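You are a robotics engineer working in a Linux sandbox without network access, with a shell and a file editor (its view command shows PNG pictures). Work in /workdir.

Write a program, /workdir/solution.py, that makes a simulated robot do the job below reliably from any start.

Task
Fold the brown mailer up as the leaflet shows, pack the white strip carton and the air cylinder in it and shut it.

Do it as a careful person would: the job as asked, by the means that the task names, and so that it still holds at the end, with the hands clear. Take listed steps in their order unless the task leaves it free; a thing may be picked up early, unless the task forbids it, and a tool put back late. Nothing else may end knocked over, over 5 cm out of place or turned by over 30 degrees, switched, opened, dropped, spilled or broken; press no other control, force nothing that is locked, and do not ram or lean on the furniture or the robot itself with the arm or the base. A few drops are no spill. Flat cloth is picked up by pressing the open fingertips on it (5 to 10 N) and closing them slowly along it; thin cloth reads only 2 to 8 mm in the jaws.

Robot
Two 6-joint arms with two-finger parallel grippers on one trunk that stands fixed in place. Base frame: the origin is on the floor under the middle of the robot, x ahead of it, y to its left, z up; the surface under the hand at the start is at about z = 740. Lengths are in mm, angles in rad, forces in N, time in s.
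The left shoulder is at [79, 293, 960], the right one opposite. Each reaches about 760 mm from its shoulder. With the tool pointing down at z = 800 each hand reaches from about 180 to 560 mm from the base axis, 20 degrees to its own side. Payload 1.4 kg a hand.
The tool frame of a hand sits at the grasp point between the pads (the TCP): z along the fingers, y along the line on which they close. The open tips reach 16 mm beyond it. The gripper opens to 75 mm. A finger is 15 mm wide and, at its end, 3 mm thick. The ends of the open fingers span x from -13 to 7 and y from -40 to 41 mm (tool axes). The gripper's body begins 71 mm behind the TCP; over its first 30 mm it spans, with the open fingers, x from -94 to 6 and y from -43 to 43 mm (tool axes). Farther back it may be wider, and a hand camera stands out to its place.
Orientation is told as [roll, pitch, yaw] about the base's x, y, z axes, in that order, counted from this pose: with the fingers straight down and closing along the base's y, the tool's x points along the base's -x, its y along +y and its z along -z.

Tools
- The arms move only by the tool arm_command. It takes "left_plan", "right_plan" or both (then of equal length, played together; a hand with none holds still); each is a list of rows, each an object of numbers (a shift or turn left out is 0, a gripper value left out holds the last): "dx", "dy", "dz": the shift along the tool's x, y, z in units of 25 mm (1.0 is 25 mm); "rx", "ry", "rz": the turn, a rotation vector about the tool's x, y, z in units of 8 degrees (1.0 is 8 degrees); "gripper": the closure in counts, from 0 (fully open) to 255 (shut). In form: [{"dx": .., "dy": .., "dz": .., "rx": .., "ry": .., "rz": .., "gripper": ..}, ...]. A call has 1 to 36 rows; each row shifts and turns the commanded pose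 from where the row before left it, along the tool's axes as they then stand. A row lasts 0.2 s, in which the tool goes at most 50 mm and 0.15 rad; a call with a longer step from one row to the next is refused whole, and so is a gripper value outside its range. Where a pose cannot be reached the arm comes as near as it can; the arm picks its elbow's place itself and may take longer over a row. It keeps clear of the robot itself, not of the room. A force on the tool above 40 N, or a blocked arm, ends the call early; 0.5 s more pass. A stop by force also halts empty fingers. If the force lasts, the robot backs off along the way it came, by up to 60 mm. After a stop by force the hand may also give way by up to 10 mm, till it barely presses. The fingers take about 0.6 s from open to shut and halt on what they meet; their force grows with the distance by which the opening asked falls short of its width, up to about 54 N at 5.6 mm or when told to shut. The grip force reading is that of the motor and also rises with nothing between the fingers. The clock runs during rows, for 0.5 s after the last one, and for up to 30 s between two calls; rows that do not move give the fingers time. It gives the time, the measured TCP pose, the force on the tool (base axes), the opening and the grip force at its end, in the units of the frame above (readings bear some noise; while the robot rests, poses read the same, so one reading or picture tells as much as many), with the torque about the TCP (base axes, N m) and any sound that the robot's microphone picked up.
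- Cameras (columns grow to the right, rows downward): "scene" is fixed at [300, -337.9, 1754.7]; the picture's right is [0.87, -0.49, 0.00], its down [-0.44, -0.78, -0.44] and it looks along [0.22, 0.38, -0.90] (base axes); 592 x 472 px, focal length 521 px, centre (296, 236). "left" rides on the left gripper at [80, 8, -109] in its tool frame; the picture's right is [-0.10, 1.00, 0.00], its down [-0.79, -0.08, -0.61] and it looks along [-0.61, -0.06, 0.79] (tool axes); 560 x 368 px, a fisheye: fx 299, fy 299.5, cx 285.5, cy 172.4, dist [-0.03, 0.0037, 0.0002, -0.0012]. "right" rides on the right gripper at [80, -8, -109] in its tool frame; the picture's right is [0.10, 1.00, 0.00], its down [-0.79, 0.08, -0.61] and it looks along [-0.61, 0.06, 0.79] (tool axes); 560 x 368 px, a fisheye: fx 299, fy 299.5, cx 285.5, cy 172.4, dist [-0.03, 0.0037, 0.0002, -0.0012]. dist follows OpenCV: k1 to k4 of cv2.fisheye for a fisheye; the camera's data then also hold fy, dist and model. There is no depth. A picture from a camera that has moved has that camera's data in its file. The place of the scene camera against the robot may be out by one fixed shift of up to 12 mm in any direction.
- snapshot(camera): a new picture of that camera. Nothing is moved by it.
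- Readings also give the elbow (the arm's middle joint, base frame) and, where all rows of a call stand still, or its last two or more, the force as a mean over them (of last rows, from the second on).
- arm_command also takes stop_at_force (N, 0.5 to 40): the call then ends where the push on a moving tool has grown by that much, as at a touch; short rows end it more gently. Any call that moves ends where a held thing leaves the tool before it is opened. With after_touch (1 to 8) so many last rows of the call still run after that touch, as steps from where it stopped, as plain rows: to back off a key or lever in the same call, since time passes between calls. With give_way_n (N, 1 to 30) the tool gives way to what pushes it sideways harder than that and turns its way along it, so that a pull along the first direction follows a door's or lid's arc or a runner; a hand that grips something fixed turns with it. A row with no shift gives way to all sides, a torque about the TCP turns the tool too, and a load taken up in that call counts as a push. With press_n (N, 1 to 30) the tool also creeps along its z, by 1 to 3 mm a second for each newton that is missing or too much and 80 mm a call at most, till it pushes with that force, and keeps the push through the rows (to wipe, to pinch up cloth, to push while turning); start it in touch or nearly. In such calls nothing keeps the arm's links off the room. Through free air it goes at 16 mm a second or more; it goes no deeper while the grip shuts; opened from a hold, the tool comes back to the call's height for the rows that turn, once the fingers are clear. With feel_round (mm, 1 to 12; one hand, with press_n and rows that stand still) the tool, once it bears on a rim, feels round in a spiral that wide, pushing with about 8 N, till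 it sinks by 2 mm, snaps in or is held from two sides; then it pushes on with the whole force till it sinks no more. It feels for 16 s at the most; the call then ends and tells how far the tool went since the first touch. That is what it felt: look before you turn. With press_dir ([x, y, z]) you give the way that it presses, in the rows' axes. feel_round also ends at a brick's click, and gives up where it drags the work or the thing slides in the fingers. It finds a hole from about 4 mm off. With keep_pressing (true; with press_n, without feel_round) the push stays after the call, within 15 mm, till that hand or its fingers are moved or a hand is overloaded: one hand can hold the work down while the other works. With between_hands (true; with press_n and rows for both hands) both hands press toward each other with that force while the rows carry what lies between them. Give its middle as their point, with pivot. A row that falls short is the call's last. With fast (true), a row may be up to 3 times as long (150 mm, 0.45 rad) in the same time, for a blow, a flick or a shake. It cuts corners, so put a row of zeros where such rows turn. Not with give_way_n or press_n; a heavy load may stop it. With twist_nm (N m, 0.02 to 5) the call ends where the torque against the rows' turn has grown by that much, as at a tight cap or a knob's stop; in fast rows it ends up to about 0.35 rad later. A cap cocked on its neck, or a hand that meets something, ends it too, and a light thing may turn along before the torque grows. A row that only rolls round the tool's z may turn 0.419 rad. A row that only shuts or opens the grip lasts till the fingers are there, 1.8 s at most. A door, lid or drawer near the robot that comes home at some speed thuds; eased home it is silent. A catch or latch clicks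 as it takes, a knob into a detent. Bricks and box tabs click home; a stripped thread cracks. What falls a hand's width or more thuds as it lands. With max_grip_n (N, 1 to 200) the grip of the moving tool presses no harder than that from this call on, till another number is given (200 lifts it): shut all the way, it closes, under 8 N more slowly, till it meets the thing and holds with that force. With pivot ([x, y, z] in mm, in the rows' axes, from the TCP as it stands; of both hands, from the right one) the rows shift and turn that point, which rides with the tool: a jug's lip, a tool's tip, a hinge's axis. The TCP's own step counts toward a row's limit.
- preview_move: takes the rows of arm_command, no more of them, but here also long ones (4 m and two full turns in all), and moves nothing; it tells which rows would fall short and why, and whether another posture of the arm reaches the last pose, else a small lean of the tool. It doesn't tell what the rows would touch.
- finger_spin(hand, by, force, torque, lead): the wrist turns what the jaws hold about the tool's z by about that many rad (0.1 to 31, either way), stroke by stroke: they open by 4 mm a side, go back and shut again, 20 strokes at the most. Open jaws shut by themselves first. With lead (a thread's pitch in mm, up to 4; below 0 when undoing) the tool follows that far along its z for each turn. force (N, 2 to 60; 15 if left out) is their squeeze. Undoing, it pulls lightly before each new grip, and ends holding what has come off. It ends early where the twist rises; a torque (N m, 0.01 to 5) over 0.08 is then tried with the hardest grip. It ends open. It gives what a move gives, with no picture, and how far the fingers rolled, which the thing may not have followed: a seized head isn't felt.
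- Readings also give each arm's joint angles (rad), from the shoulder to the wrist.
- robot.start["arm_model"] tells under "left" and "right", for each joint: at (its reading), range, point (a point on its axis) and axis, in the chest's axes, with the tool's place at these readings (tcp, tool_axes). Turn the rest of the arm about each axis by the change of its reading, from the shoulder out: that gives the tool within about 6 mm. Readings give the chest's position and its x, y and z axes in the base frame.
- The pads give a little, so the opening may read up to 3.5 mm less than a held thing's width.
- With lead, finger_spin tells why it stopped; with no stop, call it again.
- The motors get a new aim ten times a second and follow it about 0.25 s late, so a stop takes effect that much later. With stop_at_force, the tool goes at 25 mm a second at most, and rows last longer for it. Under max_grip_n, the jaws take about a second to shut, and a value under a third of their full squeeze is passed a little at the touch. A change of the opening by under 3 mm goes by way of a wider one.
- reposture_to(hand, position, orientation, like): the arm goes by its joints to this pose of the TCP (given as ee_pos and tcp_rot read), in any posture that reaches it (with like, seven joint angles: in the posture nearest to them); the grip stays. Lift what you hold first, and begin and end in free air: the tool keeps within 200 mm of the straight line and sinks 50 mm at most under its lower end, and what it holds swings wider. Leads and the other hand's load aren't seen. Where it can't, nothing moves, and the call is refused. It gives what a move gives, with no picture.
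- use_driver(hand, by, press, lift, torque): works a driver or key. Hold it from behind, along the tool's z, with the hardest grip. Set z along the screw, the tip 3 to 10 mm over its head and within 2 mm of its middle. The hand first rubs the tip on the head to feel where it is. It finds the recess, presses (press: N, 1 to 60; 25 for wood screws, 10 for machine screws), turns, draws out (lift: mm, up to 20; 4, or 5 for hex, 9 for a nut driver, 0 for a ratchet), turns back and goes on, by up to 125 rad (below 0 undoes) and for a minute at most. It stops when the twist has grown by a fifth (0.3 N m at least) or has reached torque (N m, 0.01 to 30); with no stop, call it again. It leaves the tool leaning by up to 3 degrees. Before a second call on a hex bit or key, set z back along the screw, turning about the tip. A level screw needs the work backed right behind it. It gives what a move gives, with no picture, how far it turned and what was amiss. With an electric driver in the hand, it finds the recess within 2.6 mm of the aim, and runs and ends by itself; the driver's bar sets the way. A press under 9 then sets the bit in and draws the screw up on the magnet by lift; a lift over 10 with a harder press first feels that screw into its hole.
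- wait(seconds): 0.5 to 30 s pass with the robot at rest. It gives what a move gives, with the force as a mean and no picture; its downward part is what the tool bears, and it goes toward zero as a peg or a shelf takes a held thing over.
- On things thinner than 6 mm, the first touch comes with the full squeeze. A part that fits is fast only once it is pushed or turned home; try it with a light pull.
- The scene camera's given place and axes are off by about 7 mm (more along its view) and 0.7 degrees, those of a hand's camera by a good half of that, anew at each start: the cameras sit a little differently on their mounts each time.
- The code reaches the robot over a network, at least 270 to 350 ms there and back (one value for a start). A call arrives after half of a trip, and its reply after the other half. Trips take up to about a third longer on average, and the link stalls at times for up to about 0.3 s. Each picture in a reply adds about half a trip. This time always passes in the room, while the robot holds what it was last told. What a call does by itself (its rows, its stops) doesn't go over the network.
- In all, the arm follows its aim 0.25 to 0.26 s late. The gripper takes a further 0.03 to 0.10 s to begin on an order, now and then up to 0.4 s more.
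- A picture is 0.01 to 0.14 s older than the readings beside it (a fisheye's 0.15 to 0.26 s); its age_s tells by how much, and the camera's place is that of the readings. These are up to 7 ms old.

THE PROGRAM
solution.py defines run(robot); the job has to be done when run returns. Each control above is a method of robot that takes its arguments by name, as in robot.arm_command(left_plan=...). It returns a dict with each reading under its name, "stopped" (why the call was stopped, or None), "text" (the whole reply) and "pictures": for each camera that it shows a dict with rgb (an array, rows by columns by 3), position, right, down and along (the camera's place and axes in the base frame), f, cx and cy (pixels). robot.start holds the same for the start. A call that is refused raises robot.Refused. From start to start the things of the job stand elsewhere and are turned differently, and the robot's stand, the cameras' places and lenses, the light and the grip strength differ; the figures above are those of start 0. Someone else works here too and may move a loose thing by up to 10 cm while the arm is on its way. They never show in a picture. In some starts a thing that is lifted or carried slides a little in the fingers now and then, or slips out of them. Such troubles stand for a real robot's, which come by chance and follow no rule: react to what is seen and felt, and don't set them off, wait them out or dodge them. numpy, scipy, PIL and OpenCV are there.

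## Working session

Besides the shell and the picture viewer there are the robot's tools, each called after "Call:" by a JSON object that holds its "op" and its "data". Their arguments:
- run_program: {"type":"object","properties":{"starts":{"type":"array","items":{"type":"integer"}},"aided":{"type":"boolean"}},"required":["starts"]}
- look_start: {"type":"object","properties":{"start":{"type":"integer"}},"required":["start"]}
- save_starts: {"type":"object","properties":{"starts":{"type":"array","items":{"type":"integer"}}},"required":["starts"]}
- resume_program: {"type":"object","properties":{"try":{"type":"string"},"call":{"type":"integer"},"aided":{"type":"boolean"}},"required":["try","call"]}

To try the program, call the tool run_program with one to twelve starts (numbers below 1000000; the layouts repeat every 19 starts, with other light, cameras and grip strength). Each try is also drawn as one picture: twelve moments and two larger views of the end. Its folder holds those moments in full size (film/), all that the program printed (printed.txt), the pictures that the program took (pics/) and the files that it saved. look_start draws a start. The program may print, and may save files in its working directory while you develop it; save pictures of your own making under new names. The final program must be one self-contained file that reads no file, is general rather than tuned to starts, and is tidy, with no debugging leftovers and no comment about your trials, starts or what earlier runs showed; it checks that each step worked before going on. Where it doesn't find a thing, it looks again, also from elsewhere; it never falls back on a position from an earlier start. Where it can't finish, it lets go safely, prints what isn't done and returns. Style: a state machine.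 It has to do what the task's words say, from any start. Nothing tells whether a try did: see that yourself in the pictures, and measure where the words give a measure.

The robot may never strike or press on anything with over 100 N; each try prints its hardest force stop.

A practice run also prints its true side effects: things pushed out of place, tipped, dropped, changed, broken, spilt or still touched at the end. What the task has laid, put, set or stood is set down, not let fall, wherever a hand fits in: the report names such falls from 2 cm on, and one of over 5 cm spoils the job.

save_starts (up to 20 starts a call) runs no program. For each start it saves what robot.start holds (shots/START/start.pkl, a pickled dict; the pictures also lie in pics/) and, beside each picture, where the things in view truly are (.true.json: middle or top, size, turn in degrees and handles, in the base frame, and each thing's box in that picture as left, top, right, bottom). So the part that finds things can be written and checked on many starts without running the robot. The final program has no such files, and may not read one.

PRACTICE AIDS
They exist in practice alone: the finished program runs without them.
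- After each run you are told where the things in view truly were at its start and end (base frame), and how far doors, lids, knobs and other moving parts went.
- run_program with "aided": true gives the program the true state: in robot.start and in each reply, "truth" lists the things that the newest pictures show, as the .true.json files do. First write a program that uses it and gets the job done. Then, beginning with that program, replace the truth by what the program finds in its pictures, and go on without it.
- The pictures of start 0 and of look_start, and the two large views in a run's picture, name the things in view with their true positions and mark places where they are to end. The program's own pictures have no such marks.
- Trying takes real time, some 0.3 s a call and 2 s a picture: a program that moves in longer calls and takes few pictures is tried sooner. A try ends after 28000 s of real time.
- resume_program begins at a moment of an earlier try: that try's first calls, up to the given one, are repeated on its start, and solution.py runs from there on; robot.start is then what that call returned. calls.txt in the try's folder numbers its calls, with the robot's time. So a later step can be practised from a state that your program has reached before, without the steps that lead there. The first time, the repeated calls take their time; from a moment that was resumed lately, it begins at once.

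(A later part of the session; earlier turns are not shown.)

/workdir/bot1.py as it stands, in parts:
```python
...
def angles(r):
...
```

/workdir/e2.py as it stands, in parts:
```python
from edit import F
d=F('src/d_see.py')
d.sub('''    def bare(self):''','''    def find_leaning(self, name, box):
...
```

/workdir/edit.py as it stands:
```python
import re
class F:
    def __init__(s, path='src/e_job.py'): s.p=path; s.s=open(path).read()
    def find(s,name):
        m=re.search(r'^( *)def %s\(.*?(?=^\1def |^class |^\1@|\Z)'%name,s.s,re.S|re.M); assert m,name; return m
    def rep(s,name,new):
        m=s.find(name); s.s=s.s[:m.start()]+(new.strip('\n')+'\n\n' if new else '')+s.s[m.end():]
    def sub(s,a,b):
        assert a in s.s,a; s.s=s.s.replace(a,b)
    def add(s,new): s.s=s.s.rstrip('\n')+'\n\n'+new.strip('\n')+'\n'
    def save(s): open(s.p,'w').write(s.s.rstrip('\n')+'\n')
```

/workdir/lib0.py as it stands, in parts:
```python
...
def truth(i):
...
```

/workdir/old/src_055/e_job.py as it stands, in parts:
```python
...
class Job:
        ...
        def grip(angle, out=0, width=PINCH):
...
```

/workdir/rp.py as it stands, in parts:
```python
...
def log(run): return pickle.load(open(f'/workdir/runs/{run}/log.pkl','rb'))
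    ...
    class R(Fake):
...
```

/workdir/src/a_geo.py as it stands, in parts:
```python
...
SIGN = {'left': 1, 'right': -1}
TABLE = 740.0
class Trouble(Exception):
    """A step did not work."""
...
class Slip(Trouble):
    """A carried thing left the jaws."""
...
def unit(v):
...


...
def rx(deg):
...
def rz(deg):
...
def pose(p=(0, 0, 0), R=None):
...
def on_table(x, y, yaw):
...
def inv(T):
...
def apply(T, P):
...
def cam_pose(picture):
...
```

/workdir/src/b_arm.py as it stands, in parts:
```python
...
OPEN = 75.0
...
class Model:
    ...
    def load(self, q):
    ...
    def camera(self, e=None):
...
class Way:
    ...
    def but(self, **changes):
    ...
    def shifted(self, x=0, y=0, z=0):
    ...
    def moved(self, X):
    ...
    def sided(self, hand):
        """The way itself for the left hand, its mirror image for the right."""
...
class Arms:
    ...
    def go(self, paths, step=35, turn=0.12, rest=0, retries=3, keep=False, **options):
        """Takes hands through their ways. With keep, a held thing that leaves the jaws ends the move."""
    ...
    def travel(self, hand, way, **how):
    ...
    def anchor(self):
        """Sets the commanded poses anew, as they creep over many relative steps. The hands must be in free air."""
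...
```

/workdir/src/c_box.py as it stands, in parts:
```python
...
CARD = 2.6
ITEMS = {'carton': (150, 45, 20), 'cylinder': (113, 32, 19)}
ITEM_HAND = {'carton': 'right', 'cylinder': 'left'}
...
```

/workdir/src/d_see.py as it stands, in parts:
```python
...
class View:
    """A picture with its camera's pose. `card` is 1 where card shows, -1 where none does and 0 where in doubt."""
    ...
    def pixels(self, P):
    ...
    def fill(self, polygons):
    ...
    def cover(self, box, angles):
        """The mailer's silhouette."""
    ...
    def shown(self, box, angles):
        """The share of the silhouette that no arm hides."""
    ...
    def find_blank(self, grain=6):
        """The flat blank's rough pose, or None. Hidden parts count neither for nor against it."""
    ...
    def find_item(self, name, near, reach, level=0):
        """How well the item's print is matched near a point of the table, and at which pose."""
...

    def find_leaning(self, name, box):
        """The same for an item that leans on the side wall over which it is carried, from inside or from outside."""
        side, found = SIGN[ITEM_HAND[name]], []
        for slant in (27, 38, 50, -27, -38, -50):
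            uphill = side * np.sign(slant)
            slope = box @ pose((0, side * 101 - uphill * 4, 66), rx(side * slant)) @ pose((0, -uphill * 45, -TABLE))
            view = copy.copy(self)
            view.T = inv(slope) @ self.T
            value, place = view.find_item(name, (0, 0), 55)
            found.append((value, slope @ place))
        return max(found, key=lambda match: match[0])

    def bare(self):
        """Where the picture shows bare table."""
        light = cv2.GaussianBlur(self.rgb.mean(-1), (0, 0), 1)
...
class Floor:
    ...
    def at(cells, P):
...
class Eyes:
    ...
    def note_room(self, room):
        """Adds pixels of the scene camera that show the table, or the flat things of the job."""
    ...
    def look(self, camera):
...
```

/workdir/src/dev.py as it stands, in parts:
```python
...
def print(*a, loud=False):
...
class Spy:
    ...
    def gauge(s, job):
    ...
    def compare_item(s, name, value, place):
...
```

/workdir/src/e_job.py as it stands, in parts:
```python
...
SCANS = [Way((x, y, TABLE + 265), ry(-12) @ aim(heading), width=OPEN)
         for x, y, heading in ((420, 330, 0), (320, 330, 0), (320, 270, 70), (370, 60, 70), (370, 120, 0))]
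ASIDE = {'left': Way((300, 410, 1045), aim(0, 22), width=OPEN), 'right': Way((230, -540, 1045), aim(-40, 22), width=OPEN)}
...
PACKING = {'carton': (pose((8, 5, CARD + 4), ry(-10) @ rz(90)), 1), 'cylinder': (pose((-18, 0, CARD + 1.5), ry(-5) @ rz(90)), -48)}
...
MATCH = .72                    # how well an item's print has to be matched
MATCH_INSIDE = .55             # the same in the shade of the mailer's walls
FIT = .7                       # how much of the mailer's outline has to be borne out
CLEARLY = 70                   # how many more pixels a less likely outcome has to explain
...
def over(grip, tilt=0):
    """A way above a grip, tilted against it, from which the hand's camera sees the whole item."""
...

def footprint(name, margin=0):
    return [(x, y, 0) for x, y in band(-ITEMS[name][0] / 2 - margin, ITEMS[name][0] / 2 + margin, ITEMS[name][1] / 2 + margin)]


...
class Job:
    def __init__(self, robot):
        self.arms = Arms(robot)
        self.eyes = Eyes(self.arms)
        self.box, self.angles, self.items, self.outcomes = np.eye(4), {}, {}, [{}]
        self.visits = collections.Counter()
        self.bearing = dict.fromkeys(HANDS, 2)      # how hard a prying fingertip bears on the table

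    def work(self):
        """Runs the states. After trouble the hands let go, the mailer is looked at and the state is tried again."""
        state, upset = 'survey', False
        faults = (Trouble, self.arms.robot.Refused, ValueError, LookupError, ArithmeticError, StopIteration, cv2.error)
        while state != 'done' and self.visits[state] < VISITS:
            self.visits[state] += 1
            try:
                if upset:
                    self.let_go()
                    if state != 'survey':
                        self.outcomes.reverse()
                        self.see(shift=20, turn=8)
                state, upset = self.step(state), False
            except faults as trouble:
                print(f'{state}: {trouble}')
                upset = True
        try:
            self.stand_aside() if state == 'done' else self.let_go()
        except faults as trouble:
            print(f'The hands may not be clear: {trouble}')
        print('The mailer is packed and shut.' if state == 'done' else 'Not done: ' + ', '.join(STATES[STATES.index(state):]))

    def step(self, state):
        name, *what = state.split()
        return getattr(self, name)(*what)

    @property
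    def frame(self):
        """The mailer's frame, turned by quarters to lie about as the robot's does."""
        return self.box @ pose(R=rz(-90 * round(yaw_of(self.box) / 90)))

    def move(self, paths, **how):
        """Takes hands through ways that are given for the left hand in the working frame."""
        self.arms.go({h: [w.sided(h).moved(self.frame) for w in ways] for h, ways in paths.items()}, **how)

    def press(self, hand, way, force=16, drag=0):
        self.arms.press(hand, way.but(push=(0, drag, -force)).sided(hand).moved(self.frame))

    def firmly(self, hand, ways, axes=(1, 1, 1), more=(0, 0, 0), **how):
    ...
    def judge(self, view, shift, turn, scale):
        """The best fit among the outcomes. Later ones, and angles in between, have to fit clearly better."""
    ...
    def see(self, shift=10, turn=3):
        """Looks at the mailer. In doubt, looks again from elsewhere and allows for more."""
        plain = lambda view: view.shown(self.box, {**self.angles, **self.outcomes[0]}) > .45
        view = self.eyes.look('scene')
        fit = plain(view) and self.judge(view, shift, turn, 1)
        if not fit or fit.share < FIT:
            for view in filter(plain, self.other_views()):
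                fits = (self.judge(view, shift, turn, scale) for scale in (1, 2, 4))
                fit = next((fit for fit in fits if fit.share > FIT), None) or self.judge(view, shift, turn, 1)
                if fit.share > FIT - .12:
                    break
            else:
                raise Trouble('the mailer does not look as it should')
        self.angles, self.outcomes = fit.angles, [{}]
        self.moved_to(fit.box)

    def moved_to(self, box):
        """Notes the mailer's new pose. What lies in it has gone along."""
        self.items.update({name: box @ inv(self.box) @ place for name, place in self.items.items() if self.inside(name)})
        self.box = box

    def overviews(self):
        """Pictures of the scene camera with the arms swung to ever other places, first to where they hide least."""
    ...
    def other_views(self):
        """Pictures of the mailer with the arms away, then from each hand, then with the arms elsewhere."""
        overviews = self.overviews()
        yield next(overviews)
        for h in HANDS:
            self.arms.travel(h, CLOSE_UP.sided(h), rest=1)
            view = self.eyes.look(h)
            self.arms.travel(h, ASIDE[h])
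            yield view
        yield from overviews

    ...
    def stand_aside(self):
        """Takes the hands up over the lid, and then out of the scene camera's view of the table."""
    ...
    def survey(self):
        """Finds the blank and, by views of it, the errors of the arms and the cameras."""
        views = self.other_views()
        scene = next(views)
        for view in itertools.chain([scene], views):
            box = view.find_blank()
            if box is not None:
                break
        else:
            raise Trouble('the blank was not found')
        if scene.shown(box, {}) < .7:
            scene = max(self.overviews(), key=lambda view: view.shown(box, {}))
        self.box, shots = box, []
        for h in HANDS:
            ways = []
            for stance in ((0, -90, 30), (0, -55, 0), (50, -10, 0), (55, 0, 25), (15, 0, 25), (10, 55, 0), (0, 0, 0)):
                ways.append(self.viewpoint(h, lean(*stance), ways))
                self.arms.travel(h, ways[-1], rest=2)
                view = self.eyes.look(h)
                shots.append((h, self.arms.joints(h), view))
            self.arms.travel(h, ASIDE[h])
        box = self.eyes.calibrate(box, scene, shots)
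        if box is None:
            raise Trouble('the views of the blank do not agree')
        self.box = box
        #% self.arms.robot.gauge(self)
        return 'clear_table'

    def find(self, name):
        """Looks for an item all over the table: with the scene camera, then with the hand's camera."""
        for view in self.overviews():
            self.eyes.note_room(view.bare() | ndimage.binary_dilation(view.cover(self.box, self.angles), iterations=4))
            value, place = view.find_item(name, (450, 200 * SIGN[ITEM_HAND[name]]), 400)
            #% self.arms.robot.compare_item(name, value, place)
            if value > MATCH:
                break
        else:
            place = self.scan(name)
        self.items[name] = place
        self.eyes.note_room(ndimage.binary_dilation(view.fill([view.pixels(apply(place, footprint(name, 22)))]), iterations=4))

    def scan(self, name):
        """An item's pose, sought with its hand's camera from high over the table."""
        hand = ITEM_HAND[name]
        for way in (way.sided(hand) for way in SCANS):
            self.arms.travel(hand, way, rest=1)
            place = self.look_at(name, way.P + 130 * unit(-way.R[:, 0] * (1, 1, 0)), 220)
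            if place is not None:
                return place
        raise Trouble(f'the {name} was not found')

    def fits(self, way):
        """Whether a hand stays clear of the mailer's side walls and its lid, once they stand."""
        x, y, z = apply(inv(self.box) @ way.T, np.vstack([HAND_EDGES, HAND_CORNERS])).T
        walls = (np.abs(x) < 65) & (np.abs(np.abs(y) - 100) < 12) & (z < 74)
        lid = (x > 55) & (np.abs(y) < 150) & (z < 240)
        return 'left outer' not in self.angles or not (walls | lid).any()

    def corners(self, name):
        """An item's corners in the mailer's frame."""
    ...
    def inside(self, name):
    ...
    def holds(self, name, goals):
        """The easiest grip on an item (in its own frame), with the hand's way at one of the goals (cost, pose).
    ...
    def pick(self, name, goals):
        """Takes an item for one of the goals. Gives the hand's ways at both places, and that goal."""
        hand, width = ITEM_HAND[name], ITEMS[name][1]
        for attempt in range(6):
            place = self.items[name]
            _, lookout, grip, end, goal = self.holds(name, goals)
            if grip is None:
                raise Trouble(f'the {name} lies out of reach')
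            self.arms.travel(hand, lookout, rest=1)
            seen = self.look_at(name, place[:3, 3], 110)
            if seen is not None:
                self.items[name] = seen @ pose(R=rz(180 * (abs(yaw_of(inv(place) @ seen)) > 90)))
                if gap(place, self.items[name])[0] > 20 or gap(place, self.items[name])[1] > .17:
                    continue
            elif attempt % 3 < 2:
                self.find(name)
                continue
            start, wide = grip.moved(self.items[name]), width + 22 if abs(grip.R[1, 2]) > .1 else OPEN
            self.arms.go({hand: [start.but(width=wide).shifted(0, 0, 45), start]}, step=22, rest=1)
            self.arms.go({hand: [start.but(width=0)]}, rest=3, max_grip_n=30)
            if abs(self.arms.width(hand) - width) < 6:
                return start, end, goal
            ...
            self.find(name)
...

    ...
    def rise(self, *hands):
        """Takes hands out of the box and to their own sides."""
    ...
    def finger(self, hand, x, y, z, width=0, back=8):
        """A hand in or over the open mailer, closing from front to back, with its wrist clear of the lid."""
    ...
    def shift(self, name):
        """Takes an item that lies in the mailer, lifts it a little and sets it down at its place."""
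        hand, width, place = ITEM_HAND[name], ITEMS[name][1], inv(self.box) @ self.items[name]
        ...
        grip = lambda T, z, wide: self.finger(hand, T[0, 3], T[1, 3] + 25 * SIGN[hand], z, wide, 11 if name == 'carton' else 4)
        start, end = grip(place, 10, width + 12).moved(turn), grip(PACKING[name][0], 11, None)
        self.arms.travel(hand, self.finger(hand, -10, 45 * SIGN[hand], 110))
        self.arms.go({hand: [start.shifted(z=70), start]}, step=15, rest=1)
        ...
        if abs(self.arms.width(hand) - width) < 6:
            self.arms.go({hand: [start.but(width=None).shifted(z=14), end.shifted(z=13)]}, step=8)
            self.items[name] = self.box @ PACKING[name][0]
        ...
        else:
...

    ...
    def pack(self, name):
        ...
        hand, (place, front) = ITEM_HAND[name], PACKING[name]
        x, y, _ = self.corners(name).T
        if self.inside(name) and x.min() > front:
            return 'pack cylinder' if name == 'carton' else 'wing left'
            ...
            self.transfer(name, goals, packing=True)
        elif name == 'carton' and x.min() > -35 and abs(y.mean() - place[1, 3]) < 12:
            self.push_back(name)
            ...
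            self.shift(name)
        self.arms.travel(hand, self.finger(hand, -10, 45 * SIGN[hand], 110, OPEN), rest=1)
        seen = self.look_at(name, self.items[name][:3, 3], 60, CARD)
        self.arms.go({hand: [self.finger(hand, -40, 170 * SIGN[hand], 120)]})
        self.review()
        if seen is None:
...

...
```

```bash
cd /workdir && cat old/src_069/over.py; cat mk.sh; cat > e3.py <<'E'
from edit import F
d=F('src/d_see.py')
d.rep('find_leaning','''
    def find_leaning(self, name, box):
        """The same for an item that leans on the side wall over which it is carried, from inside or from outside."""
        side, matches = SIGN[ITEM_HAND[name]], []
        for slant in (27, 38, 50, -27, -38, -50):
            uphill = side * np.sign(slant)
            slope = box @ pose((0, side * 101 - uphill * 4, 68), rx(side * slant)) @ pose((0, -uphill * 45, -TABLE))
            view = copy.copy(self)
            view.T = inv(slope) @ self.T
            value, place = view.find_item(name, (0, 0), 55)
            stands = abs(apply(slope @ place, footprint(name))[:, 2].min() - TABLE) < 18
            matches.append((value * stands, slope @ place))
        return max(matches, key=lambda match: match[0])
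''')
d.save()
e=F('src/e_job.py')
m=e.find('footprint'); fp=m[0]; e.s=e.s.replace(fp,'')
c=F('src/c_box.py'); c.s=c.s.rstrip('\n')+'\n\n\n'+fp; c.save()
e.rep('find','''
    def find(self, name):
        """Looks for an item all over the table: with the scene camera, then with the hand's camera."""
        for view in self.overviews():
            self.eyes.note_room(view.bare() | ndimage.binary_dilation(view.cover(self.box, self.angles), iterations=4))
            place = self.match(view, name, (450, 200 * SIGN[ITEM_HAND[name]]), 400)
            if place is not None:
                break
        else:
            place = self.scan(name)
        self.items[name] = place
        self.eyes.note_room(ndimage.binary_dilation(view.fill([view.pixels(apply(place, footprint(name, 22)))]), iterations=4))
''')
e.rep('look_at','''
    def match(self, view, name, near, reach, level=0):
        """An item's pose as a view shows it lying near a point or leaning on a side wall, or None."""
        value, place = view.find_item(name, near, reach, level)
        #% self.arms.robot.compare_item(name, value, place)
        if self.walled:
            slant_value, slant_place = view.find_leaning(name, self.box)
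            #% print('   leaning %.2f' % slant_value, apply(inv(self.box) @ slant_place, (0, 0, 10)).round(), [t['centre'] for t in self.arms.robot.truth().get('truth', []) if name in t['name']])
            if slant_value > max(value, MATCH - .04):
                return slant_place
        return place if value > (MATCH_INSIDE if level else MATCH) else None

    def look_at(self, name, near, reach, level=0):
        return self.match(self.eyes.look(ITEM_HAND[name]), name, near, reach, level)

    def look_inside(self, name):
        """An item's pose as its hand's camera sees it from over the open mailer, or None."""
        hand = ITEM_HAND[name]
        self.arms.travel(hand, self.finger(hand, -10, 45 * SIGN[hand], 110, OPEN), rest=1)
        place = self.look_at(name, self.box[:3, 3], 75, CARD)
        self.arms.go({hand: [self.finger(hand, -40, 170 * SIGN[hand], 120)]})
        return place
''')
e.sub("""        self.arms.travel(hand, self.finger(hand, -10, 45 * SIGN[hand], 110, OPEN), rest=1)
        seen = self.look_at(name, self.items[name][:3, 3], 60, CARD)
        self.arms.go({hand: [self.finger(hand, -40, 170 * SIGN[hand], 120)]})
""","""        seen = self.look_inside(name)
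""")
e.rep('scan','''
    def scan(self, name):
        """An item's pose, sought with its hand's camera from high over the table, and last in the mailer."""
        hand = ITEM_HAND[name]
        for way in (way.sided(hand) for way in SCANS):
            self.arms.travel(hand, way, rest=1)
            place = self.look_at(name, way.P + 130 * unit(-way.R[:, 0] * (1, 1, 0)), 220)
            if place is not None:
                return place
        if self.walled:
            self.arms.travel(hand, ASIDE[hand])
            self.rise(hand)
            place = self.look_inside(name)
        if place is None:
            raise Trouble(f'the {name} was not found')
        return place
''')
e.sub("return 'left outer' not in self.angles or not (walls | lid).any()","return not (self.walled and (walls | lid).any())")
e.sub('''    def move(self, paths, **how):''','''    @property
    def walled(self):
        return 'left outer' in self.angles

    def move(self, paths, **how):''')
e.sub("""            self.find(name)
            self.arms.anchor()
        raise Trouble(f'the {name} keeps""","""            self.find(name)
            self.arms.anchor()
            if packing and self.inside(name):
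                return self.rise(hand)
        raise Trouble(f'the {name} keeps""")
e.sub('''"""Takes an item that lies in the mailer, lifts it a little and sets it down at its place."""''',
'''"""Takes an item in the mailer, lifts it a little and sets it down at its place.

        One that leans on the side wall swivels level in the jaws as it is set down.
        """''')
e.sub("        start, end = grip(place, 10, width + 12).moved(turn), grip(PACKING[name][0], 11, None)\n",
"""        height = place[2, 3] - 25 * SIGN[hand] * place[1, 2] / place[2, 2]
        start, end = grip(place, height + 10, width + 12 + height / 4).moved(turn), grip(PACKING[name][0], 11, None)
""")
e.sub("[start.but(width=None).shifted(z=14), end.shifted(z=13)]","[start.but(width=None).shifted(z=14), end.shifted(z=height + 13)]")
e.sub("""        x, y, _ = self.corners(name).T
        if self.inside(name) and x.min() > front:""","""        x, y, z = self.corners(name).T
        if self.inside(name) and x.min() > front and z.max() < 25:""")
e.sub("abs(y.mean() - place[1, 3]) < 12:","abs(y.mean() - place[1, 3]) < 12 and z.max() < 25:")
# hampered scene camera
e.sub("""        if scene.shown(box, {}) < .7:
            scene = max(self.overviews(), key=lambda view: view.shown(box, {}))
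""","""        if scene.shown(box, {}) < OPEN_VIEW:
            scene = max(self.overviews(), key=lambda view: view.shown(box, {}))
""")
e.sub("""        self.box = box
        #% self.arms.robot.gauge(self)
""","""        self.box, self.hampered = box, scene.shown(box, {}) < OPEN_VIEW
        #% self.arms.robot.gauge(self); print('shown', scene.shown(box, {}))
""")
e.sub("FIT = .7  ","OPEN_VIEW = .72                # how much of the blank's outline the scene camera has to see past the arms\nFIT = .7  ")
e.sub("        self.bearing = dict","        self.hampered = False                       # whether an arm is always in the scene camera's way\n        self.bearing = dict")
e.sub("""        view = self.eyes.look('scene')
        fit = plain(view) and self.judge(view, shift, turn, 1)
""","""        view = not self.hampered and self.eyes.look('scene')
        fit = view and plain(view) and self.judge(view, shift, turn, 1)
""")
e.sub("""        overviews = self.overviews()
        yield next(overviews)
""","""        self.stand_aside()
        overviews = self.overviews()
        if not self.hampered:
            yield next(overviews)
""")
e.save()
E
python3 e3.py; awk '/def rise/{f=1} /def review/{exit} f{print}' src/e_job.py; ./mk.sh - -; cat > q5.py <<'E'
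from rp import *
import glob,json
for f in sorted(glob.glob('runs/06[789]*/log.pkl')):
    run=f.split('/')[1]; L=log(run); k=next(k for k,l in enumerate(L) if l[0].startswith('snap') and 'scene' in l[1]['pictures'])
    j=at(run,k); v=j.eyes.look('scene'); print(run[9:],'%.2f'%v.shown(v.find_blank(),{}),end=' | ')
d='runs/070_start249/pics/'
p=json.load(open(d+'361_scene.json')); p['rgb']=cv2.imread(d+'361_scene.png')[...,::-1]; v=View(p,cam_pose(p),[])
j=at('069_start199',302); j.box=on_table(410,0,-1); f=j.fit(v,j.angles,{},20,3); print(f.share,f.box[:2,3])
b,B=v.find_leaning('carton',f.box); print(b,apply(inv(f.box)@B,(0,0,10)))
E
python3 q5.py
```

```text
TMAX = 2000
_fe = Job.front_ear; ONCE = []
def _f(self, hand):
    key = [round(float(v), 1) for v in self.arms.robot.start['left_ee_pos']]
    if not ONCE and (key, hand) in (([301.4, 394.4, 1020.8], 'left'), ([300.3, 147.1, 978.5], 'right')):
        ONCE.append(1); print('FORCED knock', loud=True)
        w = lambda a, off=-8: on_panel('front', (-106, 70), {'front': a}, lean(10, 62, 0, 0), 0, off, width=0)
        self.move({hand: [w(90, -14).shifted(z=50), w(90, -14)]})
        self.move({hand: [w(70), w(50), w(30, -5), w(8, -3), w(30, -10).shifted(z=80)]}, step=8)
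        self.move({hand: [Way((-30, 170, 60), lean(45, 0, 0, 10))]})
    else:
        _fe(self, hand)
Job.front_ear = _f
#!/bin/bash
# mk.sh FIRST LAST [run call]   (- for none)
q() { [ "$1" = "-" ] && echo None || echo "'$1'"; }
(cat src/[a-y]_*.py | sed 's/#% //'; cat src/dev.py; [ -f src/over.py ] && cat src/over.py
echo "FIRST=$(q "$1"); LAST=$(q "$2"); RESUME=${3:+('$3',$4)}${3:+ or }None") > solution.py; python3 -c "import solution"; date
    def rise(self, *hands):
        """Takes hands out of the box and to their own sides."""
        paths = {}
        for h in hands:
            now = self.here(h).by_tip()
            paths[h] = [now, now.but(P=(now.P[0] - 25, now.P[1] + 12, 95)) if now.P[2] < 90 else now, BESIDE]
        if any(gap(path[0].T, BESIDE.T)[0] > 20 for path in paths.values()):
            self.move(paths)

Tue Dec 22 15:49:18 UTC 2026
163 1.00 | 179 1.00 | 183 1.00 | 184 1.00 | 187 1.00 | 188 1.00 | 189 1.00 | 190 1.00 | 191 1.00 | 192 1.00 | 193 1.00 | 197 1.00 | 183 1.00 | 184 1.00 | 198 0.98 | 199 1.00 | 200 1.00 | 202 1.00 | 203 1.00 | 204 1.00 | 209 1.00 | 211 1.00 | 213 1.00 | 221 1.00 | 198 0.98 | 199 1.00 | 200 1.00 | 202 1.00 | 203 1.00 | 209 1.00 | 224 0.62 | 225 1.00 | 229 1.00 | 233 1.00 | 234 0.78 | 239 1.00 | 0.8385269121813032 [415.6  16.1]
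0.8510878682136536 [ 12.4 -27.1  43.6]
```

```bash
cd /workdir && sed -i 's/^OPEN_VIEW = .72 /OPEN_VIEW = .85 /' src/e_job.py && python3 - <<'E'
import pickle
cases={199:{'carton':(-27,85),'cylinder':(60,85)},202:{'carton':(-55,85),'cylinder':(85,85)},209:{'carton':(-85,85),'cylinder':(0,40)},225:{'carton':(-125,85),'cylinder':(72,85)},229:{'carton':(0,45),'cylinder':(120,85)},233:{'carton':(-40,85),'cylinder':(95,85)}}
C={tuple(round(float(v),1) for v in pickle.load(open(f'runs/069_start{s}/log.pkl','rb'))[0][1]['left_ee_pos']):c for s,c in cases.items()}
open('src/over.py','w').write('TMAX = 1900\nCASES = %r\n'%C+'''
_tr = Job.transfer; _wing = Job.wing
def _case(self): return CASES.get(tuple(round(float(v), 1) for v in self.arms.robot.start['left_ee_pos']))
def _t(self, name, goals, packing=False):
    case, go = _case(self) or {}, self.arms.go
    def drop(paths, **how):
        (h, ways), *_ = paths.items()
        if packing and name in case and how.get('keep') and len(ways) == 3:
            y, z = case.pop(name); print('FORCED drop', name, y, z, loud=True)
            w = ways[1].shifted(*self.box[:3, 1] * (y - PACKING[name][0][1, 3]))
            go({h: [ways[0], w, w.shifted(z=z - 85)]}, step=25)
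            go({h: [w.shifted(z=z - 85).but(width=ITEMS[name][1] + 10)]}, rest=2, max_grip_n=200)
            raise Slip('forced')
        return go(paths, **how)
    self.arms.go = lambda paths, *a, **how: go(paths, *a, **how) if a else drop(paths, **how)
    try: return _tr(self, name, goals, packing)
    finally: del self.arms.go
def _w(self, hand):
    if _case(self) is not None: raise Stop
    return _wing(self, hand)
Job.transfer = _t; Job.wing = _w
''')
E
./mk.sh - -; cat > q6.py <<'E'
from rp import *
j=at('069_start199',304,check=True); j.arms.robot.compare=lambda *a:None
print(j.angles.keys())
j.items['carton']=j.box@pose((12,-31.5,36),rx(-27)@rz(-98))
print(j.inside('carton'), j.corners('carton').round())
j.arms.width=lambda h:45
j.shift('carton')
j.eyes.note_room(np.ones((472,592),bool))
for T in (pose((12,-150,40),rx(30)@rz(-92)),pose((8,-70,52),rx(-45)@rz(-92))):
    j.items['carton']=j.box@T; print(j.inside('carton'), j.holds('carton',[(0,j.box@PACKING['carton'][0])]).cost)
E
python3 q6.py 2>&1 | tail -20 | cut -c1-200
```

```text
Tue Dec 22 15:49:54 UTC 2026
dict_keys(['back', 'lid', 'tilt', 'front', 'right front ear', 'right back ear', 'left front ear', 'left back ear', 'left outer', 'left top', 'left inner', 'right outer', 'right top', 'right inner'])
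True [[   0.   37.    1.]
 [ -21.  -95.   68.]
 [  24. -100.   71.]
 [  45.   32.    4.]]
 1 744.7 shift:11     r-box=2(finger-/flap)
 2 746.4 shift:12     r-box=4(yawmotor/flap)
 5 752.9 set_down:4   r-box=1(finger+/front)
False 0.0
False 30.0
```

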